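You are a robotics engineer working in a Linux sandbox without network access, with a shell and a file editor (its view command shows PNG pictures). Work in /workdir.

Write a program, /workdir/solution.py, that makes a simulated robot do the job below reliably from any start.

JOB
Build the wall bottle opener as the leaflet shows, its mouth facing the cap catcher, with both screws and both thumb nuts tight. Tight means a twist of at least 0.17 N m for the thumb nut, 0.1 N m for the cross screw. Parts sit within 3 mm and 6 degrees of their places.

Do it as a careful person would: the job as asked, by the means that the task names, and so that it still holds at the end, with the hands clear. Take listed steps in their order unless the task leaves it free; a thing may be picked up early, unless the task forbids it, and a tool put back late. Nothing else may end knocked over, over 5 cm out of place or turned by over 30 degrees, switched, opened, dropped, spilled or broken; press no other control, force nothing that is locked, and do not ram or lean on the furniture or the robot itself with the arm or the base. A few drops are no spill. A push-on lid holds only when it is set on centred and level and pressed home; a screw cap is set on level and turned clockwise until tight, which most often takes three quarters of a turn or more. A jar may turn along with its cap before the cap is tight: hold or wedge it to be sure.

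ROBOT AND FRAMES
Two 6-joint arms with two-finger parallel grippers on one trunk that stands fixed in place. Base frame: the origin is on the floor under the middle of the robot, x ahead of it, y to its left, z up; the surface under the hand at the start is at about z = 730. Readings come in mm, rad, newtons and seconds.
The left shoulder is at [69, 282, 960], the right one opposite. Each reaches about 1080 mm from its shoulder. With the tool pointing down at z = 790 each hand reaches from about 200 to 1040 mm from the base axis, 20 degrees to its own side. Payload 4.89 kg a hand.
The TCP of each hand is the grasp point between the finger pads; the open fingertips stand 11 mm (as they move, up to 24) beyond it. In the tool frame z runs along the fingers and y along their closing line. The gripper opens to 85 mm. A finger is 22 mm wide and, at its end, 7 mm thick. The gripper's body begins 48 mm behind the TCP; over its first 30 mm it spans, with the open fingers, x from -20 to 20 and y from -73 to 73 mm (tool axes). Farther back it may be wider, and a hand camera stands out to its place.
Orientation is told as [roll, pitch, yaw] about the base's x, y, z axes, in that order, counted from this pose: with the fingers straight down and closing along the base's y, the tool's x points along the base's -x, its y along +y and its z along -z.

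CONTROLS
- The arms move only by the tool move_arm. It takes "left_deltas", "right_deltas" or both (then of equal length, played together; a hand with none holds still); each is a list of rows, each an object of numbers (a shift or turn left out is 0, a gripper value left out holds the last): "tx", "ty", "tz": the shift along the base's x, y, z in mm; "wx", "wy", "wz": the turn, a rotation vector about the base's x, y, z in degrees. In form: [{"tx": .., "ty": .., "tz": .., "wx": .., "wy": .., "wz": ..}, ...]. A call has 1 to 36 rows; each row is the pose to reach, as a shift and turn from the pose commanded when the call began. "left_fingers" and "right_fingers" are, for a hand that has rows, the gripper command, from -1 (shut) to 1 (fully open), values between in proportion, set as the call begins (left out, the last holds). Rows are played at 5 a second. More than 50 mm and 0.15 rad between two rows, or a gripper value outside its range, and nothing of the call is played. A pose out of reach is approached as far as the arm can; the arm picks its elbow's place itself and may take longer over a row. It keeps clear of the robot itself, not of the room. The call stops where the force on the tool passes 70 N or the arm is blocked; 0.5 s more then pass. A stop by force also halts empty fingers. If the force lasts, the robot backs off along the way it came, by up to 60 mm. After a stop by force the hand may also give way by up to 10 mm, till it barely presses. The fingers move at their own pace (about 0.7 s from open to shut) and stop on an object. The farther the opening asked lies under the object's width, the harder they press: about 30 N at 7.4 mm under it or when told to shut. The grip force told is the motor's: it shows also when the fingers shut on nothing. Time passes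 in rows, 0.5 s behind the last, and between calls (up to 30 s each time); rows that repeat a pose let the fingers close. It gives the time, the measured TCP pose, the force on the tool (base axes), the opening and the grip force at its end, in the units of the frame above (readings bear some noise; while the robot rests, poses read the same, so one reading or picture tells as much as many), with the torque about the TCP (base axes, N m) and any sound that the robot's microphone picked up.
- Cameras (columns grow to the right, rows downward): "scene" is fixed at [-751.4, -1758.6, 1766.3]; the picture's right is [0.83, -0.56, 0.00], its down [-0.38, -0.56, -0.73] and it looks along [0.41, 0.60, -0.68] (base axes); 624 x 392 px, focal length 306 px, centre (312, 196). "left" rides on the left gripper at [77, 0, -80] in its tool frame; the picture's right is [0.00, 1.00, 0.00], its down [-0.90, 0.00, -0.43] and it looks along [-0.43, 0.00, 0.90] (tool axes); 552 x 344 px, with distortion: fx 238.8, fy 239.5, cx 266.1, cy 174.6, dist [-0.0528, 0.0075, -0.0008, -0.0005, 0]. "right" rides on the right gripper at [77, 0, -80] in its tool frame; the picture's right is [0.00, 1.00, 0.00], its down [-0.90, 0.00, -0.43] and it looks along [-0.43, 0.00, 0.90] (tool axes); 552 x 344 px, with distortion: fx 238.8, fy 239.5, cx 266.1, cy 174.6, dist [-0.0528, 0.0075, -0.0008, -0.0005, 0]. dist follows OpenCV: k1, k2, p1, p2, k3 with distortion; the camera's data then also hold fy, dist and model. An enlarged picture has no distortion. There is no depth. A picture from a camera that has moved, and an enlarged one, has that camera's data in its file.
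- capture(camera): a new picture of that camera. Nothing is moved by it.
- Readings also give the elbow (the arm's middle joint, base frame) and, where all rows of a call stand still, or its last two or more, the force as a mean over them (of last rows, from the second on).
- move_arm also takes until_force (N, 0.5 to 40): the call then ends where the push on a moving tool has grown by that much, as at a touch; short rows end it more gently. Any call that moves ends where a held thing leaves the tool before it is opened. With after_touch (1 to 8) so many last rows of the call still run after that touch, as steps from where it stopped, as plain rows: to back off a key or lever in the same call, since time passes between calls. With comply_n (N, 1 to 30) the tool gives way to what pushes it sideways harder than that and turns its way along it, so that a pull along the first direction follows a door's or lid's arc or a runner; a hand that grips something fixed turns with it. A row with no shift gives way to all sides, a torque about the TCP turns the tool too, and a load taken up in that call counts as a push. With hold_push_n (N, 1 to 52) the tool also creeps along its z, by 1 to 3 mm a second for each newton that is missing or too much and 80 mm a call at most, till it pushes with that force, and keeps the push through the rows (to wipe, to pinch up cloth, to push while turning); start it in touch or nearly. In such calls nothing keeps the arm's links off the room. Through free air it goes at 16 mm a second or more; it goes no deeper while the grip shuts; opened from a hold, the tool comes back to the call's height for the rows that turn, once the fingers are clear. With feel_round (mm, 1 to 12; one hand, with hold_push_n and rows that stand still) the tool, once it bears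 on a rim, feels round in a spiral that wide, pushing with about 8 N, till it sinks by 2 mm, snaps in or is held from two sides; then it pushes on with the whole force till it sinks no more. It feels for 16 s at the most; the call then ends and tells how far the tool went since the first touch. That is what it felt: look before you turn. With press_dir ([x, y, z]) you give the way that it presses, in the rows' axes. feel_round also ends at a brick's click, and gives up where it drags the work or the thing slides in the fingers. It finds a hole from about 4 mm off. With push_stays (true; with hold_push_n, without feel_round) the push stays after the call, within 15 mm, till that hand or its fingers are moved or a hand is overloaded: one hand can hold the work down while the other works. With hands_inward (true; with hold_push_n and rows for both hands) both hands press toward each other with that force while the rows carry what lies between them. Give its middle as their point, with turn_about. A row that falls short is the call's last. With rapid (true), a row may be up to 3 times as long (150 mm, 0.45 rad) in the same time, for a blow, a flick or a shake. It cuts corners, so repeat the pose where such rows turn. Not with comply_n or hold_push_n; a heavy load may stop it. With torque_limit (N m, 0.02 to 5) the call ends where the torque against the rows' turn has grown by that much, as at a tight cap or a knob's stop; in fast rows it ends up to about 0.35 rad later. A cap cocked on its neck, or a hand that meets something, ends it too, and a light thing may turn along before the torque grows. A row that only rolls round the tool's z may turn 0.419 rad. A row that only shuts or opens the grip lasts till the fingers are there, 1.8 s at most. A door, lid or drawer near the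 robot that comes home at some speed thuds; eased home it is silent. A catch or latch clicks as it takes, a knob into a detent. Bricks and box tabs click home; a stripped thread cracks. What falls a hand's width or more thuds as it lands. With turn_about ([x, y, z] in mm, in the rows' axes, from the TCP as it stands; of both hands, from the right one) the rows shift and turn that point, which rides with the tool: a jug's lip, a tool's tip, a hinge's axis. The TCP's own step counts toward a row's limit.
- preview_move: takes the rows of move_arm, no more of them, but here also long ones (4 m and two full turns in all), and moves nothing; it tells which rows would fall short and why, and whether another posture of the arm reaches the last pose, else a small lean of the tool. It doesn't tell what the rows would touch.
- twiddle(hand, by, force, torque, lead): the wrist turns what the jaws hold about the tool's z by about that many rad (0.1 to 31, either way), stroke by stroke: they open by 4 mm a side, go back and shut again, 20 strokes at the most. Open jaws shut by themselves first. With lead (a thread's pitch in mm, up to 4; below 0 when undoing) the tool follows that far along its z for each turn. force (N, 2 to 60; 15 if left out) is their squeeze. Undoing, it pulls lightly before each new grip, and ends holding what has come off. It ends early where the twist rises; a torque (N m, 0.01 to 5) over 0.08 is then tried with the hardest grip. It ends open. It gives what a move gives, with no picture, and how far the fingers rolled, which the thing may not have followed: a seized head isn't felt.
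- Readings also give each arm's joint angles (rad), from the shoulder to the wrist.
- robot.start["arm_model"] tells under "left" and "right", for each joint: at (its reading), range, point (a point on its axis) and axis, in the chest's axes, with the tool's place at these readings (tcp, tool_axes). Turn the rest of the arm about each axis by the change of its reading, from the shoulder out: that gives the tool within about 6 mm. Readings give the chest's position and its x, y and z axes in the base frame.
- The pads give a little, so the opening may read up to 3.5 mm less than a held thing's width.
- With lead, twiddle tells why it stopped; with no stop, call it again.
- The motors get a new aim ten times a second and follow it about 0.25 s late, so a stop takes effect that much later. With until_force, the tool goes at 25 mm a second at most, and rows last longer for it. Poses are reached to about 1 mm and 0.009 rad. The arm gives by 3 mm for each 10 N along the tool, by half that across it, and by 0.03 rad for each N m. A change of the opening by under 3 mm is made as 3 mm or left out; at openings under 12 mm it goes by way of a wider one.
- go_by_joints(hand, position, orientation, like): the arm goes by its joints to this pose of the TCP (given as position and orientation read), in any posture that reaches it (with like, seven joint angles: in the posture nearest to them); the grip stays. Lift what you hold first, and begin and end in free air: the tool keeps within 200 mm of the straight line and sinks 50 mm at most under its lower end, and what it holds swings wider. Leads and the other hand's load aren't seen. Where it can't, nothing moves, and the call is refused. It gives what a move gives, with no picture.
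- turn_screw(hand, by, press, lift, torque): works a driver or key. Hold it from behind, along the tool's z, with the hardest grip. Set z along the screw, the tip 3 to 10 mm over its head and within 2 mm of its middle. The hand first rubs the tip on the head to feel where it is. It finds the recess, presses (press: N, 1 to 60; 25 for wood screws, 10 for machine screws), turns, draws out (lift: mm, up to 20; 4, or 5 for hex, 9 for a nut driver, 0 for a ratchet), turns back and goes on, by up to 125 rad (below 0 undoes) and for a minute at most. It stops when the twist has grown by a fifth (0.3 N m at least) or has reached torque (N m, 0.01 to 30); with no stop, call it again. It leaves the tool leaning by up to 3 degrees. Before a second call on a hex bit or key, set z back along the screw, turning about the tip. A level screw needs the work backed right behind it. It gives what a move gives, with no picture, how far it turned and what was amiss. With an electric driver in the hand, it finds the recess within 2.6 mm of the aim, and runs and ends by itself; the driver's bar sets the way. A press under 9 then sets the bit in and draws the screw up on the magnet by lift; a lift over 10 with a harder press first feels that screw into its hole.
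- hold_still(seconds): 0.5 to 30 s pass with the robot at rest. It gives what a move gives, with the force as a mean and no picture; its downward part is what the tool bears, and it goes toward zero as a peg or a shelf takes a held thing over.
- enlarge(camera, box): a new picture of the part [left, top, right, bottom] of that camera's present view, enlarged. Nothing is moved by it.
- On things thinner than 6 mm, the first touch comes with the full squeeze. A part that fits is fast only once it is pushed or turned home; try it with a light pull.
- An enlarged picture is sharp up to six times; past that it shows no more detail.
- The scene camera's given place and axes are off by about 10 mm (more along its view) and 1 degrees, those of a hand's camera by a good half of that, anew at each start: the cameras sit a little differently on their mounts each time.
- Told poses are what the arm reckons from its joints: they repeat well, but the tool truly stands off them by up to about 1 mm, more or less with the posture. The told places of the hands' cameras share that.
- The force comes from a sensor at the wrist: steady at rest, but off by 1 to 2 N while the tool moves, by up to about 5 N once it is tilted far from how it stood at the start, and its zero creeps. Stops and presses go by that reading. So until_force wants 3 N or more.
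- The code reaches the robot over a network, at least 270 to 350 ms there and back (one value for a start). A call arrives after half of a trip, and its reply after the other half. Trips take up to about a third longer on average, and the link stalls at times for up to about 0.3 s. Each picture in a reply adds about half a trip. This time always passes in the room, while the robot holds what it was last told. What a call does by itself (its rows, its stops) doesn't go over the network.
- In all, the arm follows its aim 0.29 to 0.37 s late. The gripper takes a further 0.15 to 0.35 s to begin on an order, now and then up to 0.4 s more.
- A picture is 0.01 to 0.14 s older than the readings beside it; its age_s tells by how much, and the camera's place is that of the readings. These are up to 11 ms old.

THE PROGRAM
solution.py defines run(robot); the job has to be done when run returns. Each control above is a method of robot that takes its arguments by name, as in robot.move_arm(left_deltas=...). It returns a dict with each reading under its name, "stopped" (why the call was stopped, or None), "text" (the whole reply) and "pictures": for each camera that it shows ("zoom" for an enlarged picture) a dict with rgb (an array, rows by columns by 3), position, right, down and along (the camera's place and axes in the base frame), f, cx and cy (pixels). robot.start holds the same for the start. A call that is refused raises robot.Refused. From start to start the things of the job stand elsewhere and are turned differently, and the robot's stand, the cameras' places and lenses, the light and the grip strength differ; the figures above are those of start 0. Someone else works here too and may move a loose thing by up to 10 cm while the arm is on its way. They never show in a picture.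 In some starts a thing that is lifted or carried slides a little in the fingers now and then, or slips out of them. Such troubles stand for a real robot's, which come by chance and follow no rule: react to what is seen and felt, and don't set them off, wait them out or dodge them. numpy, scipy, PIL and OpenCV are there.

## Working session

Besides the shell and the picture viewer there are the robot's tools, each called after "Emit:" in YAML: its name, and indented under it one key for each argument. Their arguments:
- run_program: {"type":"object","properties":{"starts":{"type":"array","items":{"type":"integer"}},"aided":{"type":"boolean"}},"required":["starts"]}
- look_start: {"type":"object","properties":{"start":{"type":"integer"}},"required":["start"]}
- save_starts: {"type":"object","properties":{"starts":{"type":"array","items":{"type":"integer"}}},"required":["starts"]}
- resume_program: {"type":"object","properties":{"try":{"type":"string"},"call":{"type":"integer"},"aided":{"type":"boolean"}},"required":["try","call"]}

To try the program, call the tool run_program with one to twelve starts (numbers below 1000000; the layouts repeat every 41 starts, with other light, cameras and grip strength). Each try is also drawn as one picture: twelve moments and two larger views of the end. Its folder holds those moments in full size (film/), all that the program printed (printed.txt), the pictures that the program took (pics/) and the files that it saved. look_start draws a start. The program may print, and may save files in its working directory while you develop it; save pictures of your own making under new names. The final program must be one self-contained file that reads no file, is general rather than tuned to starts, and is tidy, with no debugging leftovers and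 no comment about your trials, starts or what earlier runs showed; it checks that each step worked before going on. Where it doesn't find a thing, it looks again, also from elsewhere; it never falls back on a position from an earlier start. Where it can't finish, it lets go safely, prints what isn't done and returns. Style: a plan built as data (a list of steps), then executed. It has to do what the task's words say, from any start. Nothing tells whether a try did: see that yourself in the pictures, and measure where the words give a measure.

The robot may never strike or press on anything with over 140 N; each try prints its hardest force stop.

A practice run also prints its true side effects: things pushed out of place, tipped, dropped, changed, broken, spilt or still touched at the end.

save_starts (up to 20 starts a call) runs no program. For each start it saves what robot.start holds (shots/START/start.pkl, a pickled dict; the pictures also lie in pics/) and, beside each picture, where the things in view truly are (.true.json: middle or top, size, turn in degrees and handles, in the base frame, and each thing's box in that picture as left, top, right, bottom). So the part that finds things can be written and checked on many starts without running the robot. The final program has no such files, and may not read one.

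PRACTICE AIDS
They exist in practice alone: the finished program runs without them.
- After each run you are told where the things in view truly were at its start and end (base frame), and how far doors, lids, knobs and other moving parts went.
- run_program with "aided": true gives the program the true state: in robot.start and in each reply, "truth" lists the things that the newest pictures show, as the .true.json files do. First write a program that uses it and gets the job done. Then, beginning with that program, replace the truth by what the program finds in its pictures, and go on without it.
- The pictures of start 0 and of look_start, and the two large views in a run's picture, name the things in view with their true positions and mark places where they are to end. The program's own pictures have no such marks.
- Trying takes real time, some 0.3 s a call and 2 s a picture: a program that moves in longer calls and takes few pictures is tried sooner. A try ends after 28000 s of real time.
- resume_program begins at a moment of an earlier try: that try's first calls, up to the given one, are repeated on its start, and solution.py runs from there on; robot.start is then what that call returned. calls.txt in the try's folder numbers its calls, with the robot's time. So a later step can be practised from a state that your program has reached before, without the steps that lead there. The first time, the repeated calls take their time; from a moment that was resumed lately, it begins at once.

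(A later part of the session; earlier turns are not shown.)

```bash
cd /workdir && F='s/\[ +/[/g; s/ +/ /g'; awk '/STEP set the first screw/{p=1} /STEP set the second/{p=0} p' runs/032_start178/log.txt | sed -E "$F" | cut -c1-130 | grep -vE "recognised|weight|grasp|board back" | head -48; echo; grep -E -A14 "STEP run the second" runs/032_start182/log.txt | sed -E "$F" | cut -c1-150 | tail -3;  grep -E "twiddle|confirm thumb|nut at" runs/032_start182/log.txt runs/032_start176/log.txt | sed -E "$F" | cut -c12-170
```

```text
[175s v33] STEP set the first screw in its hole cpu 29
[191s v35] leg screw left grip 3 stop at [553. 20. 732.] lean 0
[197s v36] last look screw support 0.82 241 moved [0.2 -0.27 -0. ] 
[208s v37] load screw support 0.9 176 slid [0.22 -0.31 -0.01] [0.02 -0.03 -0.03] 
[230s v39] leg screw left grip 1 last lean 60
[235s v40] last look screw support 0.62 204 moved [-0.96 -0.06 0.03] 
[247s v41] load screw support 0.69 145 slid [0.33 -0.24 0.04] [0.02 -0.08 0.03] 
[252s v43] load screw support 0.82 146 slid [0.59 0. -2.29] [0.06 -0.88 -0.01] 
[257s v45] load screw support 0.81 146 slid [0.04 0. -0.06] [-0. 0.02 0. ] 
[261s v45] lower screw at [-0.16 0.16 1.82] force [-0.7 0.1 -0.7]
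[269s v45] lower screw at [0.69 -0.49 1.92] force [0.6 -0.2 -0.5]
[277s v45] lower screw at [0.89 -0.4 2.02] force [0.5 -0.6 -0.9]
[285s v45] lower screw at [1.01 -0.11 2.02] force [0.4 -0.4 0.6]
[287s v47] load screw support 0.7 147 slid [-0.25 -0.18 -0.06] [0.1 0.19 -0. ] 
[292s v47] lower screw at [-0.66 -0.78 1.91] force [-0.4 -0.5 -0.4]
[300s v47] lower screw at [-0.35 -0.79 1.99] force [-0.1 -0.5 -0.6]
[308s v47] lower screw at [-0.2 -0.19 2.19] force [-0.7 0.3 0.8]
[315s v47] lower screw at [0.21 -0.02 2.09] force [0.6 -0.2 -0.5]
[318s v49] load screw support 0.84 147 slid [-0.27 0.07 -0.8 ] [0.09 3.58 -0.04] 
[323s v49] lower screw at [-0.14 -0.69 3.44] force [-0.7 0. -1.2]
[331s v49] lower screw at [0.2 0.09 3.44] force [0.2 -0.2 -1. ]
[339s v49] lower screw at [0.53 0.48 3.47] force [-0.2 -0.2 -1.8]
[347s v49] lower screw at [0.33 0.39 3.37] force [-0.6 -0.2 -0.4]
[348s v49] SETBACK Setback('the screw would not go in') lower:2146 < set_screw:2244
[348s v49] STEP look for harm after a setback cpu 38
[372s v51] STEP set the first screw in its hole cpu 39
[387s v53] leg screw left grip 1 last lean 61
[392s v54] last look screw support 0.64 204 moved [-0.91 0.19 0.03] 
[403s v55] load screw support 0.74 145 slid [0.31 -0.01 0.1 ] [-0.03 0.45 0.01] 
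[408s v57] load screw support 0.78 146 slid [-0.02 -0.08 -0.05] [-0.03 -0.04 0.02] 
[412s v59] load screw support 0.74 146 slid [-0.02 0.1 -0.01] [-0.06 0.05 0. ] 
[418s v59] lower screw at [0.65 -0.3 -0.9 ] force [-1. 0.1 -1.2]
[438s v61] confirm screw support 0.58 313 off [-0.54 0.31 5.81] [5.21 4.92 0. ] 

[2222s v210] board backboard support 0.51 751 moved [0.33 0.66 -0.26] 
[2222s v210] confirm thumb nut support 0.72 434 off [0.25 -0.15 0.18] [0.11 -0.34 0. ] 
[2232s v210] END cpu 137
art182/log.txt:[1457s v191] nut at [-0.01 -0.3 4.69] held [-0.12 -0.21 28.1 ] 0.31
art182/log.txt:[1524s v191] twiddle 38.1 None | fingers rolled: 18.326 strokes: 7
art182/log.txt:[1587s v191] twiddle 38.1 None | fingers rolled: 15.708 strokes: 6
art182/log.txt:[1638s v191] twiddle 37.6 'the twist at the wrist rose to the torque asked for' | fingers rolled: 4.643 strokes: 5
art182/log.txt:[1655s v193] confirm thumb nut support 0.71 433 off [0.17 -0.39 0.08] [-0.66 -0.52 -0. ] 
art182/log.txt:[1693s v201] nut at [0.11 0.18 4.78] held [0.22 -0.15 28.4 ] 0.47
art182/log.txt:[1759s v201] twiddle 37.6 None | fingers rolled: 18.326 strokes: 7
art182/log.txt:[1824s v201] twiddle 37.6 None | fingers rolled: 15.708 strokes: 6
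art182/log.txt:[1890s v201] twiddle 37.6 None | fingers rolled: 8.622 strokes: 7
art182/log.txt:[1956s v201] twiddle 37.6 None | fingers rolled: 10.14 strokes: 6
art182/log.txt:[2035s v201] twiddle 37.6 None | fingers rolled: 11.537 strokes: 8
art182/log.txt:[2048s v203] confirm thumb nut support 0.7 434 off [0.26 -0.17 0.13] [-0.28 -0.5 -0. ] 
art182/log.txt:[2067s v207] confirm thumb nut support 0.75 434 off [0.23 -0.15 0.24] [-0.21 -0.6 -0. ] 
art182/log.txt:[2148s v208] twiddle 38.1 None | fingers rolled: 8.116 strokes: 7
art182/log.txt:[2203s v208] twiddle 37.6 'the twist at the wrist rose to the torque asked for' | fingers rolled: 7.679 strokes: 7
art182/log.txt:[2222s v210] confirm thumb nut support 0.72 434 off [0.25 -0.15 0.18] [0.11 -0.34 0. ] 
art176/log.txt:[1561s v211] nut at [0.5 0.15 5.17] held [-0.77 0.25 28.63] 0.64
art176/log.txt:[1626s v211] twiddle 37.5 None | fingers rolled: 18.326 strokes: 7
art176/log.txt:[1696s v211] twiddle 37.5 'the twist at the wrist rose to the torque asked for' | fingers rolled: 13.875 strokes: 7
art176/log.txt:[1715s v213] confirm thumb nut support 0.76 435 off [0.25 0.31 0.3 ] [0.19 -0.49 -0. ] 
art176/log.txt:[1763s v221] nut at [0.24 -0.01 5.17] held [0.55 0.26 28.35] 0.03
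art176/log.txt:[1828s v221] twiddle 37.5 None | fingers rolled: 18.326 strokes: 7
art176/log.txt:[1898s v221] twiddle 36.9 'the twist at the wrist rose to the torque asked for' | fingers rolled: 14.312 strokes: 7
art176/log.txt:[1916s v223] confirm thumb nut support 0.76 434 off [0.43 0.29 0.42] [-0.51 -0.21 -0. ] 
```

```bash
cd /workdir && grep -n "def panels_in" -A60 src/h_jobs.py | head -120
```

```text
94:def panels_in(bench, rack, views):
95-    """The three panels in their rack; the bottom is the one that best fits the smaller outline."""
96-    slots = [rack.pose @ pose((x, 0, RACK_FLOOR)) for x in RACK_SLOTS]
97-    fits = [[bench.fit(Thing(kind, T), views, (2, 2, 0, 0, 0, 2)) for kind in (SIDE, BOTTOM)] for T in slots]
98-    odd = np.argmax([bottom.support - side.support for side, bottom in fits])
99-    return [Thing(BOTTOM, bottom.pose) if i == odd else Thing(SIDE, side.pose) for i, (side, bottom) in enumerate(fits)]
100-
101-
102-def driving_pose(hand, tip):
103-    """The tool's pose with the driver upright and its tip at a point."""
104-    return pose(tip + Z * DRIVER_BUTT[0].tool[2, 3], tool_axes(hand.heading(tip)))
105-
106-
107-def driving_spare(bench, hand):
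108-    """How much reach a hand has to spare with the driver over the screws."""
109-    poses = np.array([driving_pose(hand, apply(bench.board.pose, (POCKET_X, y, 50))) for y in both(SCREW_Y)])
110-    return next((spare for spare in range(40, -100, -2) if hand.reaches(poses, spare).all()), -100)
111-
112-
113-def draw_board_near(bench, point, distance):
114-    """Draws a point of the board toward the hand that is nearer to it."""
115-    bench.inspect(bench.board)
116-    hand = min(bench.hands, key=lambda hand: np.linalg.norm(apply(bench.board.pose, point) - hand.base))
117-    bench.shove(bench.board, apply(bench.board.pose, [point + X * x for x in (0, -25, 25, -50, 50)]), distance, [hand])
118-    bench.inspect(bench.board)
119-
120-
121-def see_board(bench, views):
122-    start = shifted(bench.board.pose, Z * (TABLE - bench.board.pose[2, 3]))
123-    seen = bench.fit(bench.board, views, (5, 5, 0.3, 0, 0, 3), start=start, about=start, enough=0.72,
124-                     sweeps=[slips(1, 3, 6, 12), slips(0, 3, 6, 12, 18, 24), slips(5, 2, 4) + slips(1, 3)])
125-    DEV.seen("board", bench.board, seen)  # DEV
126-    if seen.support > 0.45:
127-        bench.board.pose, bench.board.lost = seen.pose, False
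128-    return seen.support > 0.45
129-
130-
131-def sight(bench, hand, place, T):
132-    """Brings the load to a pose over its place, till the board and the load are both seen there as expected."""
133-    for _ in range(6):
134-        held = hand.load.held
135-        tool = bench.board.pose @ place @ T @ inv(held)
136-        distance, angle = gap(tool, hand.aim)
137-        there = distance < 75 and angle < 40
138-        if there:
139-            hand.approach(tool, step=6)
140-        else:
141-            bench.travel(hand, shifted(tool, Z * np.clip(STUD_TOP + 12 - (place @ T)[2, 3], 15, 62)))
142-        if not see_board(bench, [hand.look(apply(bench.board.pose, place[:3, 3]), 200)]):
143-            bench.inspect(bench.board)
144-            continue
145-        bench.check_load(hand)
146-        if max(gap(held, hand.load.held)) > 5 and bench.face(hand, [bench.board.pose @ place], hardness=2) is None:
147-            raise Setback(f"the {hand.load.thing.kind.name} sits badly in the fingers")
148-        distance, angle = gap(bench.board.pose @ place @ T @ inv(hand.load.held), hand.aim)
149-        if there and distance < 8 and angle < 6:
150-            return
151-    raise Setback("the board or the load keeps moving")
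152-
153-
154-def aim_at(bench, hand, place, rim):
```

```bash
cd /workdir && cat src/g_bench.py
```

```text
# ---------------------------------------------------------------------------------------------------------------------
# The bench: where things are, and how the hands move over them, look at them, take them and put them down
# ---------------------------------------------------------------------------------------------------------------------

OVERVIEW = [(540, 380, 0), (720, 380, 0), (840, 380, 14), (820, 130, 14), (720, 130, 0), (540, 130, 0)]
MEETING = vec(580, 0, 940)


@dataclass
class Load:
    thing: Thing
    grip: Grip
    held: np.ndarray
    doubtful: bool = False


def work_area(kind):
    """Where a thing may be. The next workplace, beyond it, has things that look like the parts but no driver."""
    return vec(380, -560), vec(1180, 600 if kind is DRIVER else 500)


def is_ours(kind, T):
    middle = apply(T, kind.middle)[:2]
    return np.array_equal(middle, np.clip(middle, *work_area(kind)))


def level(T):
    """The same pose of a turned thing, spun about its axis till its y is level."""
    axis = T[:3, 2]
    y = unit(np.cross(Z, axis)) if abs(axis[2]) < 0.9999 else unit(np.cross(axis, X))
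    return pose(T[:3, 3], np.column_stack([np.cross(y, axis), y, axis]))


def grounded(kind, T):
    """The same pose, set on the table if it is all but on it."""
    height = T[2, 3] + kind.lowest(T[:3, :3]) - TABLE
    return shifted(T, -Z * height * (abs(height) < 2.5))


def spun(kind, T, angle):
    """A pose turned about the vertical through the thing's middle."""
    middle = apply(T, kind.middle)
    return pose(middle, turn(Z * angle)) @ pose(-middle) @ T


def nearest_twin(kind, T, goal):
    """The pose that is the same as the goal for this kind and takes the least turn from a pose."""
    if kind.turned:
        return pose(goal[:3, 3], swing(T[:3, 2], goal[:3, 2]) @ T[:3, :3])
    return min((goal @ twin for twin in kind.twins), key=lambda twin: gap(twin, T)[1])


def sits_at(kind, T, goal):
    """Whether a thing is seen to be where it belongs: each corner of it, or the middle and the axis of a turned one."""
    goal, points = nearest_twin(kind, T, goal), [kind.middle] if kind.turned else kind.corners
    off = apply(T, points) - apply(goal, points)
    return np.linalg.norm(off[:, :2], axis=1).max() < 3 and np.abs(off[:, 2]).max() < 3.4 and gap(T, goal)[1] < 20


def slips(axis, *amounts):
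    """Nudges along one of the six ways to move, each amount in both directions."""
    return [np.eye(6)[axis] * amount * sign for amount in amounts for sign in (1, -1)]


class Bench:
    def __init__(self, robot):
        self.robot = robot
        self.hands = left, right = Hand(robot, "left"), Hand(robot, "right")
        left.mate, right.mate = right, left
        self.things, self.shunned = [], []
        self.surveyed, self.upset, self.stuck = False, False, False

    def all(self, kind):
        return [thing for thing in self.things if thing.kind is kind]

    @property
    def board(self):
        return self.all(BOARD)[0]

    @property
    def empty_hands(self):
        return [hand for hand in self.hands if not hand.load]

    def fitted(self, kind, place):
        return next((thing for thing in self.all(kind)
                     if thing.place is not None and np.allclose(thing.place[:2, 3], place[:2, 3])), None)

    def parts_on(self, thing):
        return [part for part in self.things if part.place is not None and thing.kind is BOARD]

    def holder(self, kind):
        return next((hand for hand in self.hands if hand.load and hand.load.thing.kind is kind), None)

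    def update(self):
        """What is fitted goes with the board, and what is held with its hand."""
        for thing in self.things:
            if thing.place is not None:
                thing.pose = self.board.pose @ thing.place
        for hand in self.hands:
            if hand.load:
                hand.load.thing.pose = hand.pose @ hand.load.held

    def standing(self, *without):
        """What is known to stand on the table. The board counts even while it is lost."""
        self.update()
        without += tuple(hand.load.thing for hand in self.hands if hand.load)
        return [thing for thing in self.things if thing not in without and (thing.kind is BOARD or not thing.lost)
                and not (thing.place is not None and self.board in without)]

    def relief(self, *without):
        return Relief(self.standing(*without))

    # Moving about

    def lift_for(self, hand, poses, relief, opening, cruise=36.0):
        """How much higher than each pose the hand and its load have to be to pass over everything that is known, and at
        a cruising height over the table."""
        poses = np.array(poses)
        spans = sorted((hand.opening, hand.opening if opening is None else opening))
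        room = relief.room(hand, poses, *spans, margin=8) - 12
        lowest = poses[:, 2, 3] + 24 * poses[:, 2, 2] - 11
        if hand.load:
            points = carried(poses @ hand.load.held, hand.load.thing.kind.skin)
            room = np.minimum(room, relief.above(points, 8) - (12 if hand.load.grip in DRIVER_BUTT else 22))
            lowest = np.minimum(lowest, points[..., 2].min(1))
        return -np.minimum(room, lowest - TABLE - cruise)

    def travel(self, hand, goal, opening=None):
        """Goes to a pose while the other hand waits aside. A pose that is not reached is shunned from then on."""
        self.park(hand.mate)
        self.shunned.append(goal)
        self.cross(hand, goal, opening)
        self.shunned.pop()

    def park(self, hand):
        rest = pose((400, 600 * hand.sign, 1000), tool_axes())
        if gap(hand.aim, rest)[0] > 10:
            self.cross(hand, rest)

    def cross(self, hand, goal, opening=None):
        """Goes up, across and down to a pose, if need be by way of a point nearer to the shoulder."""
        relief, start = self.relief(), hand.aim
        middle = (start[:3, 3] + goal[:3, 3]) / 2
        toward_base = unit((hand.base - middle) * vec(1, 1, 0))
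        detours = [middle + toward_base * distance + Z * 40 for distance in (0, 100, 200, -100)]
        for via in [[]] + [[pose(p, tool_axes(hand.heading(p)))] for p in detours]:
            stages = [start] + via + [goal]
            line = np.array([start] + [T for a, b in zip(stages, stages[1:]) for T in hand.between(a, b, 9, 2)])
            away = np.min([np.linalg.norm(line[:, :2, 3] - end[:2, 3], axis=1) for end in (start, goal)], axis=0)
            lift = self.lift_for(hand, line, relief, opening, np.clip(away - 10, 36, 100))
            floor = ndimage.maximum_filter1d((line[:, 2, 3] + lift) * (lift > 0), 9)
            floor = np.minimum(np.maximum.accumulate(floor), np.maximum.accumulate(floor[::-1])[::-1])
            line = shifted(line, np.outer(np.maximum(floor - line[:, 2, 3], 0), Z))
            if hand.reaches(line, -3).all():
                break
        else:
            raise Setback(f"the {hand.side} hand has no way there")
        corners = [line[0], *line[4:-1:4], line[-1]]
        across = [T for a, b in zip(corners, corners[1:]) for T in hand.between(a, b, 48, 8.2)]
        rise = hand.between(start, line[0], 20) + [line[0]] if gap(start, line[0])[0] > 1 else []
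        sink = [line[-1]] * 2 + hand.between(line[-1], goal, 20) if gap(goal, line[-1])[0] > 1 else []
        if rise and opening is not None:
            hand.follow(rise)
            rise = []
        hand.follow(rise + across + sink, opening)

    # Looking

    def fit(self, thing, views, slack, reaches=(5, 3, 2, 1, 0.7), start=None, about=None, sweeps=(), enough=0.85,
            shape=None, **options):
        """Fits a thing to pictures, leaving out what other things hide; the board counts with the parts on it. The
        slack counts about the base's axes through the thing's middle, unless a frame is given. Till the fit is good
        enough, each sweep tries the best so far anew with each of its nudges."""
        self.update()
        start = thing.pose if start is None else start
        middle, parts = apply(start, thing.kind.middle), [part for part in self.parts_on(thing) if not part.kind.turned]
        if thing.kind is BOARD:
            shape = Assembly([(BOARD, pose())] + [(part.kind, part.place) for part in parts])
        near = [other for other in self.things
                if other not in (thing, *parts) and other.kind is not LEAFLET and not other.lost
                and np.linalg.norm(other.middle - middle) < other.kind.radius + thing.kind.radius + 80]
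        for view in views:
            view.screens = [(T, [box]) for other in near for T, box in other.boxes]
            view.screens += [(hand.pose, finger_boxes(hand.opening, 3)) for hand in self.hands
                             if hand.load and hand.load.thing is thing and hand is not view.hand]
        about, shape = pose(middle) if about is None else about, shape or thing.kind.shape
        best = fit(views, shape, start, slack, reaches, about, **options)
        for sweep in sweeps:
            for change in sweep:
                if best.support < enough:
                    other = fit(views, shape, nudge(about, change) @ inv(about) @ start, slack, reaches, about)
                    best = other if other.support > best.support + 0.02 and other.count > 0.7 * best.count else best
            start = best.pose
        DEV.fit(thing, views, start, best)  # DEV
        return best

    def align(self, views):
        """Shifts each picture's camera till the board lies right in it, so that the pictures agree on what is near
        it."""
        for view in views:
            seen = self.fit(self.board, [view], (1.5, 1.5, 1.5, 0.1, 0.1, 0.2), (3, 2, 1, 0.7, 0.5))
            if seen.support > 0.6 and seen.count > 60:
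                view.frame = self.board.pose @ inv(seen.pose) @ view.frame

    def overview(self):
        """Pictures of the whole table."""
        views = []
        for hand in self.empty_hands:
            for x, y, lean in OVERVIEW:
                self.travel(hand, pose((x, y * hand.sign, 1060), tool_axes(0, lean)), MAX_OPENING)
                views.append(hand.look())
            if hand.table_colour is None:
                near = [views[-6], views[-5], views[-2], views[-1]]
                hand.table_colour = np.median([view.colours[::4, ::4] for view in near], axis=(0, 1, 2))
        return views

    def vantages(self, hand, point, span, relief):
        """Tool poses from which the camera sees a point, the best first."""
        heading, found = hand.heading(point), []
        yaws, leans = range(-135, 136, 45), (0, 15, 30, 42)
        for yaw, lean, offset, extra in itertools.product(yaws, leans, (25, -20), (0, 45, 100)):
            R = tool_axes(heading + yaw, lean, heading)
            T = pose(point - R @ vec(offset, 0, 65 + 0.35 * span + extra), R)
            cost = lean / 20 + abs(yaw) / 150 + extra / 40 + (offset < 0) / 2
            found.append((cost + 2 * failures(T, self.shunned), T))
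        poses = np.array([T for _, T in sorted(found, key=lambda pair: pair[0])])
        poses = poses[hand.reaches(poses, 5)]
        poses = poses[relief.room(hand, poses, 85, 85, margin=8) > 12]
        return sorted(poses, key=lambda T: not relief.shows(point, apply(T, CAMERA_MOUNT[:3, 3])))

    def watch(self, hand, point):
        """Has the other hand's camera see a point from the side, as square as it can to how this hand's camera sees it.
        Tells whether it can."""
        watcher, relief, options = hand.mate, self.relief(), []
        seen_along = heading_of(point - apply(hand.pose, CAMERA_MOUNT[:3, 3]))
        for aside, distance, lean in itertools.product(range(-16, 81, 16), (400, 470, 330), (25, 12, 38)):
            heading = heading_of(point - watcher.base) - watcher.sign * aside
            R = tool_axes(heading, lean, heading)
            T = pose(point - R @ apply(CAMERA_MOUNT, Z * distance), R)
            apart = np.linalg.norm(apply(T, -Z * WRIST_TO_TCP) - apply(hand.pose, -Z * WRIST_TO_TCP))
            if apart > 260 and watcher.reaches(T, 10) and relief.room(watcher, T[None], 85, 85, margin=8)[0] > 12:
                askew = wrap(heading - seen_along - 90, 180)
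                cost = (askew / 30) ** 2 + abs(lean - 25) / 13 + abs(distance - 400) / 100
                options.append((cost + 2 * failures(T, self.shunned), T))
        if not options:
            return False
        _, T = min(options, key=lambda option: option[0])
        if gap(T, watcher.aim)[0] > 40:
            self.shunned.append(T)
            self.cross(watcher, T, MAX_OPENING)
            self.shunned.pop()
        self.check_grip(hand)
        return True

    def look_at(self, point, span, thing=None):
        """Two pictures, from two sides, of a place or of a thing that is thought to be there."""
        relief = self.relief(thing)
        point = np.r_[point[:2], max(point[2], relief.at(point) + 2)]
        for hand in sorted(self.empty_hands, key=lambda hand: np.linalg.norm(point - hand.base)):
            poses = self.vantages(hand, point, span, relief)
            sights = [apply(T, CAMERA_MOUNT[:3, 3]) - point for T in poses]
            if len(poses) > 1:
                views, aside = [], (T for T, sight in zip(poses, sights) if angle_between(sight, sights[0]) > 34)
                for T in (next(aside, poses[-1]), poses[0]):
                    self.travel(hand, T, MAX_OPENING)
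                    views.append(hand.look(point, span))
                return views
        return []

    def sightings(self, thing, views, area=(-np.inf, np.inf)):
        """Rough poses at which pictures from afar seem to show a thing, the likeliest first."""
        kind, search = thing.kind, Search(thing.kind, views, self.standing(thing), self.parts_on(thing))
        found = search.guesses(self.relief(thing), *(np.clip(corner, *work_area(kind)) for corner in area), loose=False)
        return [guesses for guesses in found if guesses[0].fill > 0.1 and is_ours(kind, guesses[0].pose)]

    def spot(self, thing, views):
        """Finds roughly where a thing lies in pictures of the whole table, or else counts it as lost."""
        sightings = self.sightings(thing, views)
        if sightings:
            guesses = [guess for guess in sightings[0] if guess.area >= 0.75 * sightings[0][0].area]
            guesses = [guess for guess in guesses if guess.rest == min(other.rest for other in guesses)]
            fits = [self.fit(thing, guess.views, (8, 8, 0, 0, 0, 6), (8, 5, 3, 2, 1.5, 1), guess.pose)
                    for guess in guesses]
            best, guess = max(zip(fits, guesses), key=lambda pair: pair[0].support + pair[1].area / guesses[0].area)
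            thing.pose = guess.pose if thing.kind is SCREW else best.pose
        thing.lost = not sightings

    def whereabouts(self, thing):
        """Where a thing may be: where it was, round about there, or anywhere on the table."""
        kind, last = thing.kind, thing.middle
< truncated lines 293-411 >
...spot)))
        relief = self.relief()
        return [stop for stop in stops if relief.at(apply(stop[0], kind.skin), 8).max() <= TABLE] or stops

    def take(self, hand, thing, grip, tool):
        """Picks a thing up with the tool at this pose, after a last look at it from just above."""
        kind, relief, way = thing.kind, self.relief(thing), way_in(tool)
        heights = np.arange(25, 200, 3)
        lifts = self.lift_for(hand, shifted(tool, -np.outer(heights, way)), self.relief(), MAX_OPENING)
        height = heights[np.argmax(lifts <= 0)]
        self.shunned.append(tool)
        self.travel(hand, shifted(tool, -way * height), MAX_OPENING)
        view = hand.look(thing.middle, 2 * kind.radius + 16)
        seen = self.fit(thing, [view], (3, 3, 0.2, 0, 0, 5), (4, 2.5, 1.5, 1, 0.6))
        DEV.seen("last look", thing, seen)  # DEV
        if seen.count > 15 and seen.support < 0.3 or np.linalg.norm(apply(seen.pose, kind.middle) - thing.middle) > 5:
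            raise Setback(f"the {kind.name} is not where it was seen")
        change = shifted(seen.pose, Z * (thing.pose[2, 3] - seen.pose[2, 3])) @ inv(thing.pose)
        thing.pose, tool = change @ thing.pose, change @ tool
        opening = next((span for span in (grip.width + 14, grip.width + 10)
                        if relief.room(hand, tool[None], grip.width, span, margin=3)[0] > 0), grip.width + 6)
        above = shifted(tool, -way * height)
        hand.follow(hand.between(hand.aim, above) + [above] * 3, opening)
        empty = hand.force
        hand.settle(shifted(tool, -way * (height - 10)))
        if hand.feel(way * (way @ (tool[:3, 3] - hand.pose[:3, 3])), force=5, step=5):
            if way @ (tool[:3, 3] - hand.pose[:3, 3]) > 3:
                raise Setback(f"the fingers met something above the {kind.name}")
            hand.move(shifted(hand.aim, -way))
        self.grasp(hand, thing, grip)
        thing.home = thing.pose if thing.home is None else thing.home
        foot = hand.aim
        hand.follow([shifted(foot, Z * h) for h in (2, 4, 6, 6, 6, 6)])
        DEV.log("weight", kind.name, empty - hand.force)  # DEV
        if (empty - hand.force)[2] > kind.weight + 2.8:
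            hand.move(foot, step=2)
            self.let_go(hand)
            raise Setback(f"the {kind.name} is caught on something")
        self.shunned.pop()
        hand.move(shifted(foot, Z * 25), step=10)
        self.check_load(hand)

    def grasp(self, hand, thing, grip):
        """Shuts the fingers, which centre the thing between them."""
        before = hand.opening
        hand.fingers(0)
        DEV.log("grasp", thing.kind.name, hand.side, "opening", hand.opening, "of", grip.width, "force", hand.force)  # DEV
        if abs(hand.opening + 0.5 - grip.width) > min(3.2, grip.width / 3):
            hand.fingers(before)
            raise Setback(f"the fingers missed the {thing.kind.name}")
        held = inv(hand.pose) @ thing.pose
        ideal = min((inv(twin @ grip.tool) for twin in thing.kind.twins), key=lambda T: gap(T, held)[1])
        pinched = apply(inv(ideal), vec(0, 0, fingertip(grip.width) - 6))
        R = swing(held[:3, :3] @ ideal[1, :3], Y) @ held[:3, :3]
        hand.load = Load(thing, grip, pose(apply(held, pinched) * vec(1, 0, 1) - R @ pinched, R))
        thing.place = None

    def check_grip(self, hand):
        """Makes sure that the hand still has its load."""
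        if hand.opening < 2:
            hand.lose()
        if hand.opening < hand.load.grip.width - 5 and hand.load.grip not in DRIVER_BUTT:
            raise Setback(f"the {hand.load.thing.kind.name} has twisted in the fingers")
        self.update()

    def fit_load(self, hand, views):
        """The load's pose: close to where it was, unless it fits clearly better slid or turned between the pads."""
        thing, kind, pads = hand.load.thing, hand.load.thing.kind, hand.pads
        seen = self.fit(thing, views, (0.5, 0.5, 0.3, 0.5, 1, 0.5), (1, 0.7, 0.5, 0.5), about=pads)
        slides, turns = kind.radius * vec(0.05, 0.1, 0.17, 0.25, 0.35, 0.47), (4, 8, 13, 19, 26, 34)
        sweeps = [slips(4, *turns) + slips(0, *slides) + slips(2, *slides),
                  slips(4, *turns[:3]) + slips(0, *slides[:3]) + slips(2, *slides[:3])]
        slid = self.fit(thing, views, (2, 0.5, 2, 0.7, 4, 0.7), (3, 2, 1.5, 1, 0.6, 0.5), about=pads, enough=0.8,
                        sweeps=sweeps * (seen.support < (0.6 if kind.turned else 0.8)))
        better = slid.support > seen.support + (0.18 if kind.turned else 0.1) and slid.count > 0.7 * seen.count
        return slid if better else seen

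    def check_load(self, hand):
        """Finds how the load sits in the fingers. A panel shows its own hand little more than an edge, so once it seems
        to have moved the other hand looks at it too, and then draws back out of the way."""
        self.check_grip(hand)
        load, thing = hand.load, hand.load.thing
        view = hand.look(thing.middle, 2 * thing.kind.radius + 10)
        seen = self.fit_load(hand, [view])
        if thing.kind in (SIDE, BOTTOM):
            load.doubtful |= seen.support < 0.65 or seen.count < 30 or max(gap(seen.pose, thing.pose)) > 2.5
        if load.doubtful and self.watch(hand, thing.middle):
            DEV.loaded(hand, seen, load.held, "alone")  # DEV
            watcher = hand.mate
            side = watcher.look(thing.middle, 240)
            watcher.play(watcher.between(watcher.aim, watcher.aim @ pose(-Z * 90)))
            self.align([side])
            seen = self.fit_load(hand, [view, side])
        DEV.loaded(hand, seen, load.held)  # DEV
        load.held = inv(hand.pose) @ seen.pose
        self.update()

    def face(self, hand, poses, hardness=1.0):
        """Chooses the pose to which the load is best brought in its present grip, and the way round; None if there is
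        none."""
        load, kind, relief = hand.load, hand.load.thing.kind, self.relief()
        grips = [Grip(flat(0, 0, 0, spin) @ inv(load.held), load.grip.width, 0, True)
                 for spin in ((0, 4, 7.5, 11) if kind.turned else (0,))]
        options = [(cost, tool, T) for T in poses
                   for cost, tool in zip(*holds(relief, hand, T, kind, grips, hardness, -2, self.shunned))]
        cost, tool, T = min(options, key=lambda option: option[0])
        if np.isinf(cost):
            return None
        load.held = inv(tool) @ T
        return T

    def let_go(self, hand, spare=8.0):
        load, hand.load = hand.load, None
        load.thing.pose = hand.pose @ load.held
        hand.fingers(load.grip.width + spare)
        hand.move(shifted(hand.aim, -35 * way_in(hand.aim)), step=12)

    def lay(self, hand, wanted=None):
        """Puts the load down on the table: at the pose that is wanted if it can, or else wherever it can."""
        kind = hand.load.thing.kind
        T = None if wanted is None else self.face(hand, [wanted])
        T = self.face(hand, [T for T, _ in self.stops(kind)]) if T is None else T
        if T is None:
            T = kind.lying(tool_axes(hand.heading(MEETING)) @ hand.load.held[:3, :3], *self.free_spots(kind)[0])
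        self.travel(hand, shifted(T @ inv(hand.load.held), Z * 24))
        hand.feel(-Z * 29, force=3.5, step=4)
        self.let_go(hand)

    def shove(self, thing, anchors, distance, hands=None, toward=None):
        """Shifts a thing by one of some points on it, with the fingertips behind it: toward a heading, or else
        nearer."""
        reliefs = self.relief(), self.relief(thing)
        options = [(*rake(*reliefs, hand, thing, anchor, distance, toward), hand)
                   for anchor in anchors for hand in hands or self.hands]
        cost, start, shift, hand = min(options, key=lambda option: option[0])
        if np.isinf(cost):
            raise Setback(f"there is no way to take the {thing.kind.name}")
        DEV.log("shove", thing.kind.name, hand.side, cost, start[:3, 3], shift)  # DEV
        thing.home = thing.pose if thing.home is None else thing.home
        self.travel(hand, shifted(start, Z * 40), 0)
        if hand.feel(-Z * 40, force=4, step=5):
            hand.move(shifted(hand.aim, Z * 1.5))
        hand.feel(shift, force=14, step=5)
        thing.pose = shifted(thing.pose, (hand.pose[:3, 3] - start[:3, 3] - 5 * unit(shift)) * vec(1, 1, 0))
        hand.move(shifted(hand.aim, -4 * unit(shift)))
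        hand.move(shifted(hand.aim, Z * 40), step=12)

    def fetch(self, thing, finish, goals=()):
        """Takes a thing up in a grip that suits its job, laying it down on the way if need be, and tells with which
        hand. Finish gives the job's costs for a relief. If the thing turns out to be at one of the goals, it is left
        there."""
        kind, used = thing.kind, []
        for _ in range(7):
            self.inspect(thing, goals)
            if any(sits_at(kind, thing.pose, goal) for goal in goals):
                return None
            relief = self.relief(thing)
            stops = [stop for stop in self.stops(kind) if not failures(stop[0], used)] or self.stops(kind)
            leg = next_leg(relief, self.hands, thing, finish(relief), stops, self.shunned)
            blocker = self.blocker(thing, leg is None)
            DEV.leg(thing, leg, blocker)  # DEV
            if blocker:
                self.move_aside(blocker)
            elif leg is None:
                self.dislodge(thing)
            else:
                self.take(leg.hand, thing, leg.grip, leg.tool)
                if leg.stop is None:
                    return leg.hand
                self.lay(leg.hand, leg.stop)
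                used.append(leg.stop)
        raise Setback(f"the {kind.name} would not come into a good grip")

    def dislodge(self, thing):
        """Shifts a thing that the hands cannot get at or, if it lies against the board, pushes the board away from
        it."""
        kind, board, half = thing.kind, self.board, BOARD.corners.max(0) * vec(1, 1, 0)
        point = apply(inv(board.pose), thing.middle) * vec(1, 1, 0)
        inward = np.clip(point, -half, half) - point
        if 0 < np.linalg.norm(inward) < kind.radius + 25 and self.can_take(thing, board):
            beside = point + np.outer((-40, 40, -70, 70), np.cross(Z, unit(inward)))
            with suppress(Setback):
                self.shove(board, apply(board.pose, np.clip(beside, -0.85 * half, 0.85 * half)), 22,
                           toward=yaw_of(board.pose) + heading_of(inward))
                return self.inspect(board)
        axis = np.eye(3)[np.ptp(kind.corners, axis=0).argmax()]
        self.shove(thing, apply(thing.pose, kind.middle + np.outer((0, -0.7, 0.7), axis) * kind.radius), 40)

    def blocker(self, thing, stuck):
        """A loose part that lies on a thing or, if the hands are stuck, one that keeps them from it."""
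        top = Relief([thing])
        loose = [other for other in self.standing(thing) if other.kind.grips and other.place is None]
        for other in loose:
            if other.middle[2] > top.at(other.middle) > TABLE + 1:
                return other
        for other in loose if stuck else ():
            if (np.linalg.norm(other.middle - thing.middle) < other.kind.radius + thing.kind.radius + 60
                    and self.can_take(other) and self.can_take(thing, other) and not self.can_take(thing)):
                return other
        return None

    def can_take(self, thing, *without):
        return np.isfinite(hold_costs(self.relief(thing, *without), self.hands, thing.pose, thing.kind)[0]).any()

    def move_aside(self, thing):
        spot = thing.kind.lying(turn(thing.kind.rests[0]), *self.free_spots(thing.kind)[0])
        self.lay(self.fetch(thing, lambda relief: hold_costs(relief, self.hands, spot, thing.kind)[0]), spot)

    def hold_out(self, giver, grips):
        """Holds a load out to the other hand, which looks at it from the side. Tells in which of some grips that hand
        is to take it, and the pose of its tool in the load's frame."""
        taker, load = giver.mate, giver.load
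        thing, lengthwise = load.thing, 2 if load.grip in DRIVER_BUTT else 0
        for _ in range(3):
            options = []
            for grip, on_thing in ((grip, twin @ grip.tool) for grip in grips for twin in thing.kind.twins):
                facing = load.held @ on_thing
                down, across = unit(Z + facing[:3, 2]), unit(facing[:3, 2] - Z)
                in_tool = np.array([across, down, np.cross(across, down)])
                giving = pose(MEETING, np.column_stack([giver.sign * Y, -Z, -giver.sign * X]) @ in_tool)
                taking = giving @ facing
                if giver.reaches(giving) and taker.reaches(taking) and abs(facing[2, 2]) < 0.35:
                    options.append((max(abs(giver.roll(giving)), abs(taker.roll(taking))), giving, grip, on_thing))
            if not options:
                break
            _, giving, grip, on_thing = min(options, key=lambda option: option[0])
            self.travel(giver, giving)
            if not self.watch(giver, apply(giving @ load.held, thing.kind.middle)):
                break
            seen = self.fit(thing, [taker.look(thing.middle, 2 * thing.kind.radius + 20)], (2, 1.5, 2, 0.7, 3, 0.7),
                            about=giver.pads, enough=0.6,
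                            sweeps=[slips(4, 3, 6), slips(lengthwise, 5, 10, 15), slips(4, *range(4, 50, 4))])
            DEV.seen("side look", thing, seen)  # DEV
            if seen.support < 0.3:
                break
            swung, load.held = gap(seen.pose, thing.pose)[1], inv(giver.pose) @ seen.pose
            if swung < 15:
                self.update()
                return grip, on_thing
        raise Setback(f"the hands cannot pass the {thing.kind.name}")

    def hand_over(self, giver, grips):
        """Passes a load in mid air to the other hand, in one of some grips, with the hands leaning toward each
        other."""
        taker, thing, back = giver.mate, giver.load.thing, pose(-Z * 85)
        grip, on_thing = self.hold_out(giver, grips)
        self.cross(taker, thing.pose @ on_thing @ back, MAX_OPENING)
        try:
            taker.move(thing.pose @ on_thing @ pose(-Z * 20), step=15)
            view = taker.look(thing.middle, 1.5 * thing.kind.radius)
            seen = self.fit(thing, [view], (1, 1, 0.3, 0.2, 0.2, 0.2), (4, 3, 2, 1, 0.7),
                            about=taker.pose @ pose(Z * 35))
            DEV.seen("hand-over", thing, seen)  # DEV
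            taking = (seen.pose if seen.support > 0.3 else thing.pose) @ on_thing
            taker.move(taking, grip.width + 20, step=6)
            thing.pose = taking @ inv(on_thing)
            self.grasp(taker, thing, grip)
            giver.load = None
        finally:
            idle = taker if giver.load else giver
            idle.fingers(MAX_OPENING)
            idle.move(idle.aim @ back, step=20)
            self.park(idle)
        return taker
```

```bash
cd /workdir && cat src/i_run.py; cat dev/tpanel.py; cat dev/tpanel2.py; wc -l src/*.py
```

```text
# ---------------------------------------------------------------------------------------------------------------------
# The plan
# ---------------------------------------------------------------------------------------------------------------------

TRIES = 12
SCREW_PLACES = [flat(POCKET_X, y, POCKET_FLOOR + FLANGE - SCREW_SHANK) for y in both(SCREW_Y)]
POCKET = Recess(BOARD_TOP - POCKET_FLOOR, (26, 40), (3, 2.5))
SIDE_GROOVE = Recess(BOARD_TOP - GROOVE_FLOOR, (5, 52), (13, 2.5))
BETWEEN_SIDES = Recess(NOTCH_FLOOR - GROOVE_FLOOR, (5, 46.5), (0, 3), inside=40)
BOTTOM_GROOVE = Recess(BOARD_TOP - GROOVE_FLOOR, (5, 46.5), (13, 0), corners=((1, 1), (1, -1)))


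def pair(text, do, done, kind, places, *more, **named):
    return [Step(text.format(which), do, done, kind, place, *more, **named)
            for which, place in zip(("first", "second"), places)]


PLAN = [
    Step("look over the table", survey, lambda bench, _: bench.surveyed),
    Step("look for harm after a setback", take_stock, lambda bench, _: not bench.upset or bench.holder(DRIVER),
         vital=False),
    Step("seat the opener in its pocket", seat_part, is_fitted, OPENER, flat(POCKET_X, 0, POCKET_FLOOR), (POCKET,)),
    *pair("set the {} screw in its hole", set_screw, is_fitted, SCREW, SCREW_PLACES, travel=SCREW_TRAVEL),
    *pair("drive the {} screw tight", drive_screw, is_tight, SCREW, SCREW_PLACES, travel=SCREW_TRAVEL),
    Step("put the screwdriver back", return_driver, driver_is_back, vital=False),
    *pair("stand the {} side panel in its groove", seat_part, is_fitted, SIDE,
          [flat(SIDE_X, y, GROOVE_FLOOR, 90) for y in both(SIDE_Y)], (SIDE_GROOVE,)),
    Step("stand the bottom panel in its groove", seat_part, is_fitted, BOTTOM, flat(BOTTOM_X, 0, GROOVE_FLOOR),
         (BETWEEN_SIDES, BOTTOM_GROOVE)),
    *pair("lay the {} slat over its stud", lay_slat, is_fitted, SLAT, [flat(x, 0, NOTCH_FLOOR) for x in STUDS_X]),
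    *pair("run the {} thumb nut tight", fit_nut, is_tight, NUT, [flat(x, 0, SLAT_TOP) for x in STUDS_X],
          travel=NUT_TRAVEL, vital=False),
]


def free_hands(bench, keep_driver):
    """Lays aside what a setback has left in the hands. A driver that is ready for work may be kept."""
    if not keep_driver:
        with suppress(Setback):
            put_driver_down(bench)
    for hand in bench.hands:
        if hand.load and not (keep_driver and hand.load.grip in DRIVER_BUTT):
            bench.lay(hand)


def stand_clear(bench):
    """Empties the hands and moves them out of the way."""
    for _ in range(4):
        with suppress(Setback, bench.robot.Refused):
            free_hands(bench, keep_driver=False)
            for hand in bench.hands:
                bench.park(hand)
            return


def run(robot):
    """Always takes the first step that is not done, so that what has come undone is done again. Whatever goes wrong in
    a step only costs a try, and every fourth try begins further back: the driver is taken anew, and the board is
    brought well within reach."""
    bench, tries = Bench(robot), Counter()
    while True:
        step = next((step for step in PLAN if (step.vital or tries[step] < TRIES) and not step.done(bench, step)), None)
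        if step is None or tries[step] == TRIES:
            break
        tries[step] += 1
        bench.stuck = tries[step] % 4 == 0
        DEV.step(bench, step)  # DEV
        try:
            free_hands(bench, keep_driver=not bench.stuck)
            step.do(bench, step)
        except Exception as trouble:
            print(f"Could not {step.text}: {trouble}.")
            bench.upset = True
            DEV.trouble(trouble, not isinstance(trouble, (Setback, robot.Refused)))  # DEV
    stand_clear(bench)
    undone = [step.text for step in PLAN if step.do is not take_stock and not step.done(bench, step)]
    print("Not done: " + "; ".join(undone) + "." if undone else "The bottle opener is built.")
    DEV.end(bench)  # DEV
exec(open('/workdir/dev/replay.py').read())
out=[]
for name in runs_of(args):
    r=Run(name)
    for row in r.rows:
        if row['what']=='state' and 'index' in row and row['things'][row['index']][0]=='side panel':
            n=row['n']; b=Bench(rb); b.things=[Thing(KINDS[k],T,place,lost=lost) for k,T,place,lost in row['things']]
            views=[r.view(n-1),r.view(n)]; th=b.things[row['index']]; best=r.get('best',n)
            if not best: continue
            T=best[0]['pose']
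            s=[b.fit(th,views,(2,4,0.5,0,0,3),(4,3,2,1,0.7),T,T,[slips(1,5,10)],shape=k.shape) for k in (SIDE,BOTTOM)]
            out.append((round(s[1].support-s[0].support,2),name,n,round(s[0].support,2),round(s[1].support,2),s[0].count,s[1].count))
out.sort(); print(len(out),out[len(out)//2])
for o in out[-9:]: print(o)
exec(open('/workdir/dev/replay.py').read())
for name in runs_of(args):
    r=Run(name); things,st=r.things(23); b=Bench(rb); b.things=[t for t in things if t.kind in (BOARD,RACK)]
    views=[r.view(n) for n in range(1,13)]
    for v in views:
        m=next(m for n,m in r.meta.items() if n>20 and m['side']==v.hand.side); v.hand.lens_error,v.hand.offset=m['lens'],m['offset']; v.mount()
    rack=b.all(RACK)[0]; slots=[rack.pose@pose((x,0,RACK_FLOOR)) for x in RACK_SLOTS]; res=[]
    if rack.middle[1]>0: continue
    slots.sort(key=lambda T:-T[1,3])
    old=[[b.fit(Thing(k,T),views,(2,2,0,0,0,2)) for k in (SIDE,BOTTOM)] for T in slots]
    new=[[b.fit(Thing(k,T),views,(2,3,0,0,0,2),about=T,sweeps=[slips(1,5,10),slips(0,4)]) for k in (SIDE,BOTTOM)] for T in slots]
    f=lambda F:(lambda d:round(d[2]-max(d[:2]),2))([x[1].support-x[0].support for x in F])
    print(name,f(old),f(new),flush=True)
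   100 src/a_core.py
   176 src/b_arm.py
   335 src/c_view.py
   302 src/d_parts.py
   185 src/e_plan.py
   129 src/f_find.py
   674 src/g_bench.py
   496 src/h_jobs.py
    80 src/i_run.py
  2477 total
```

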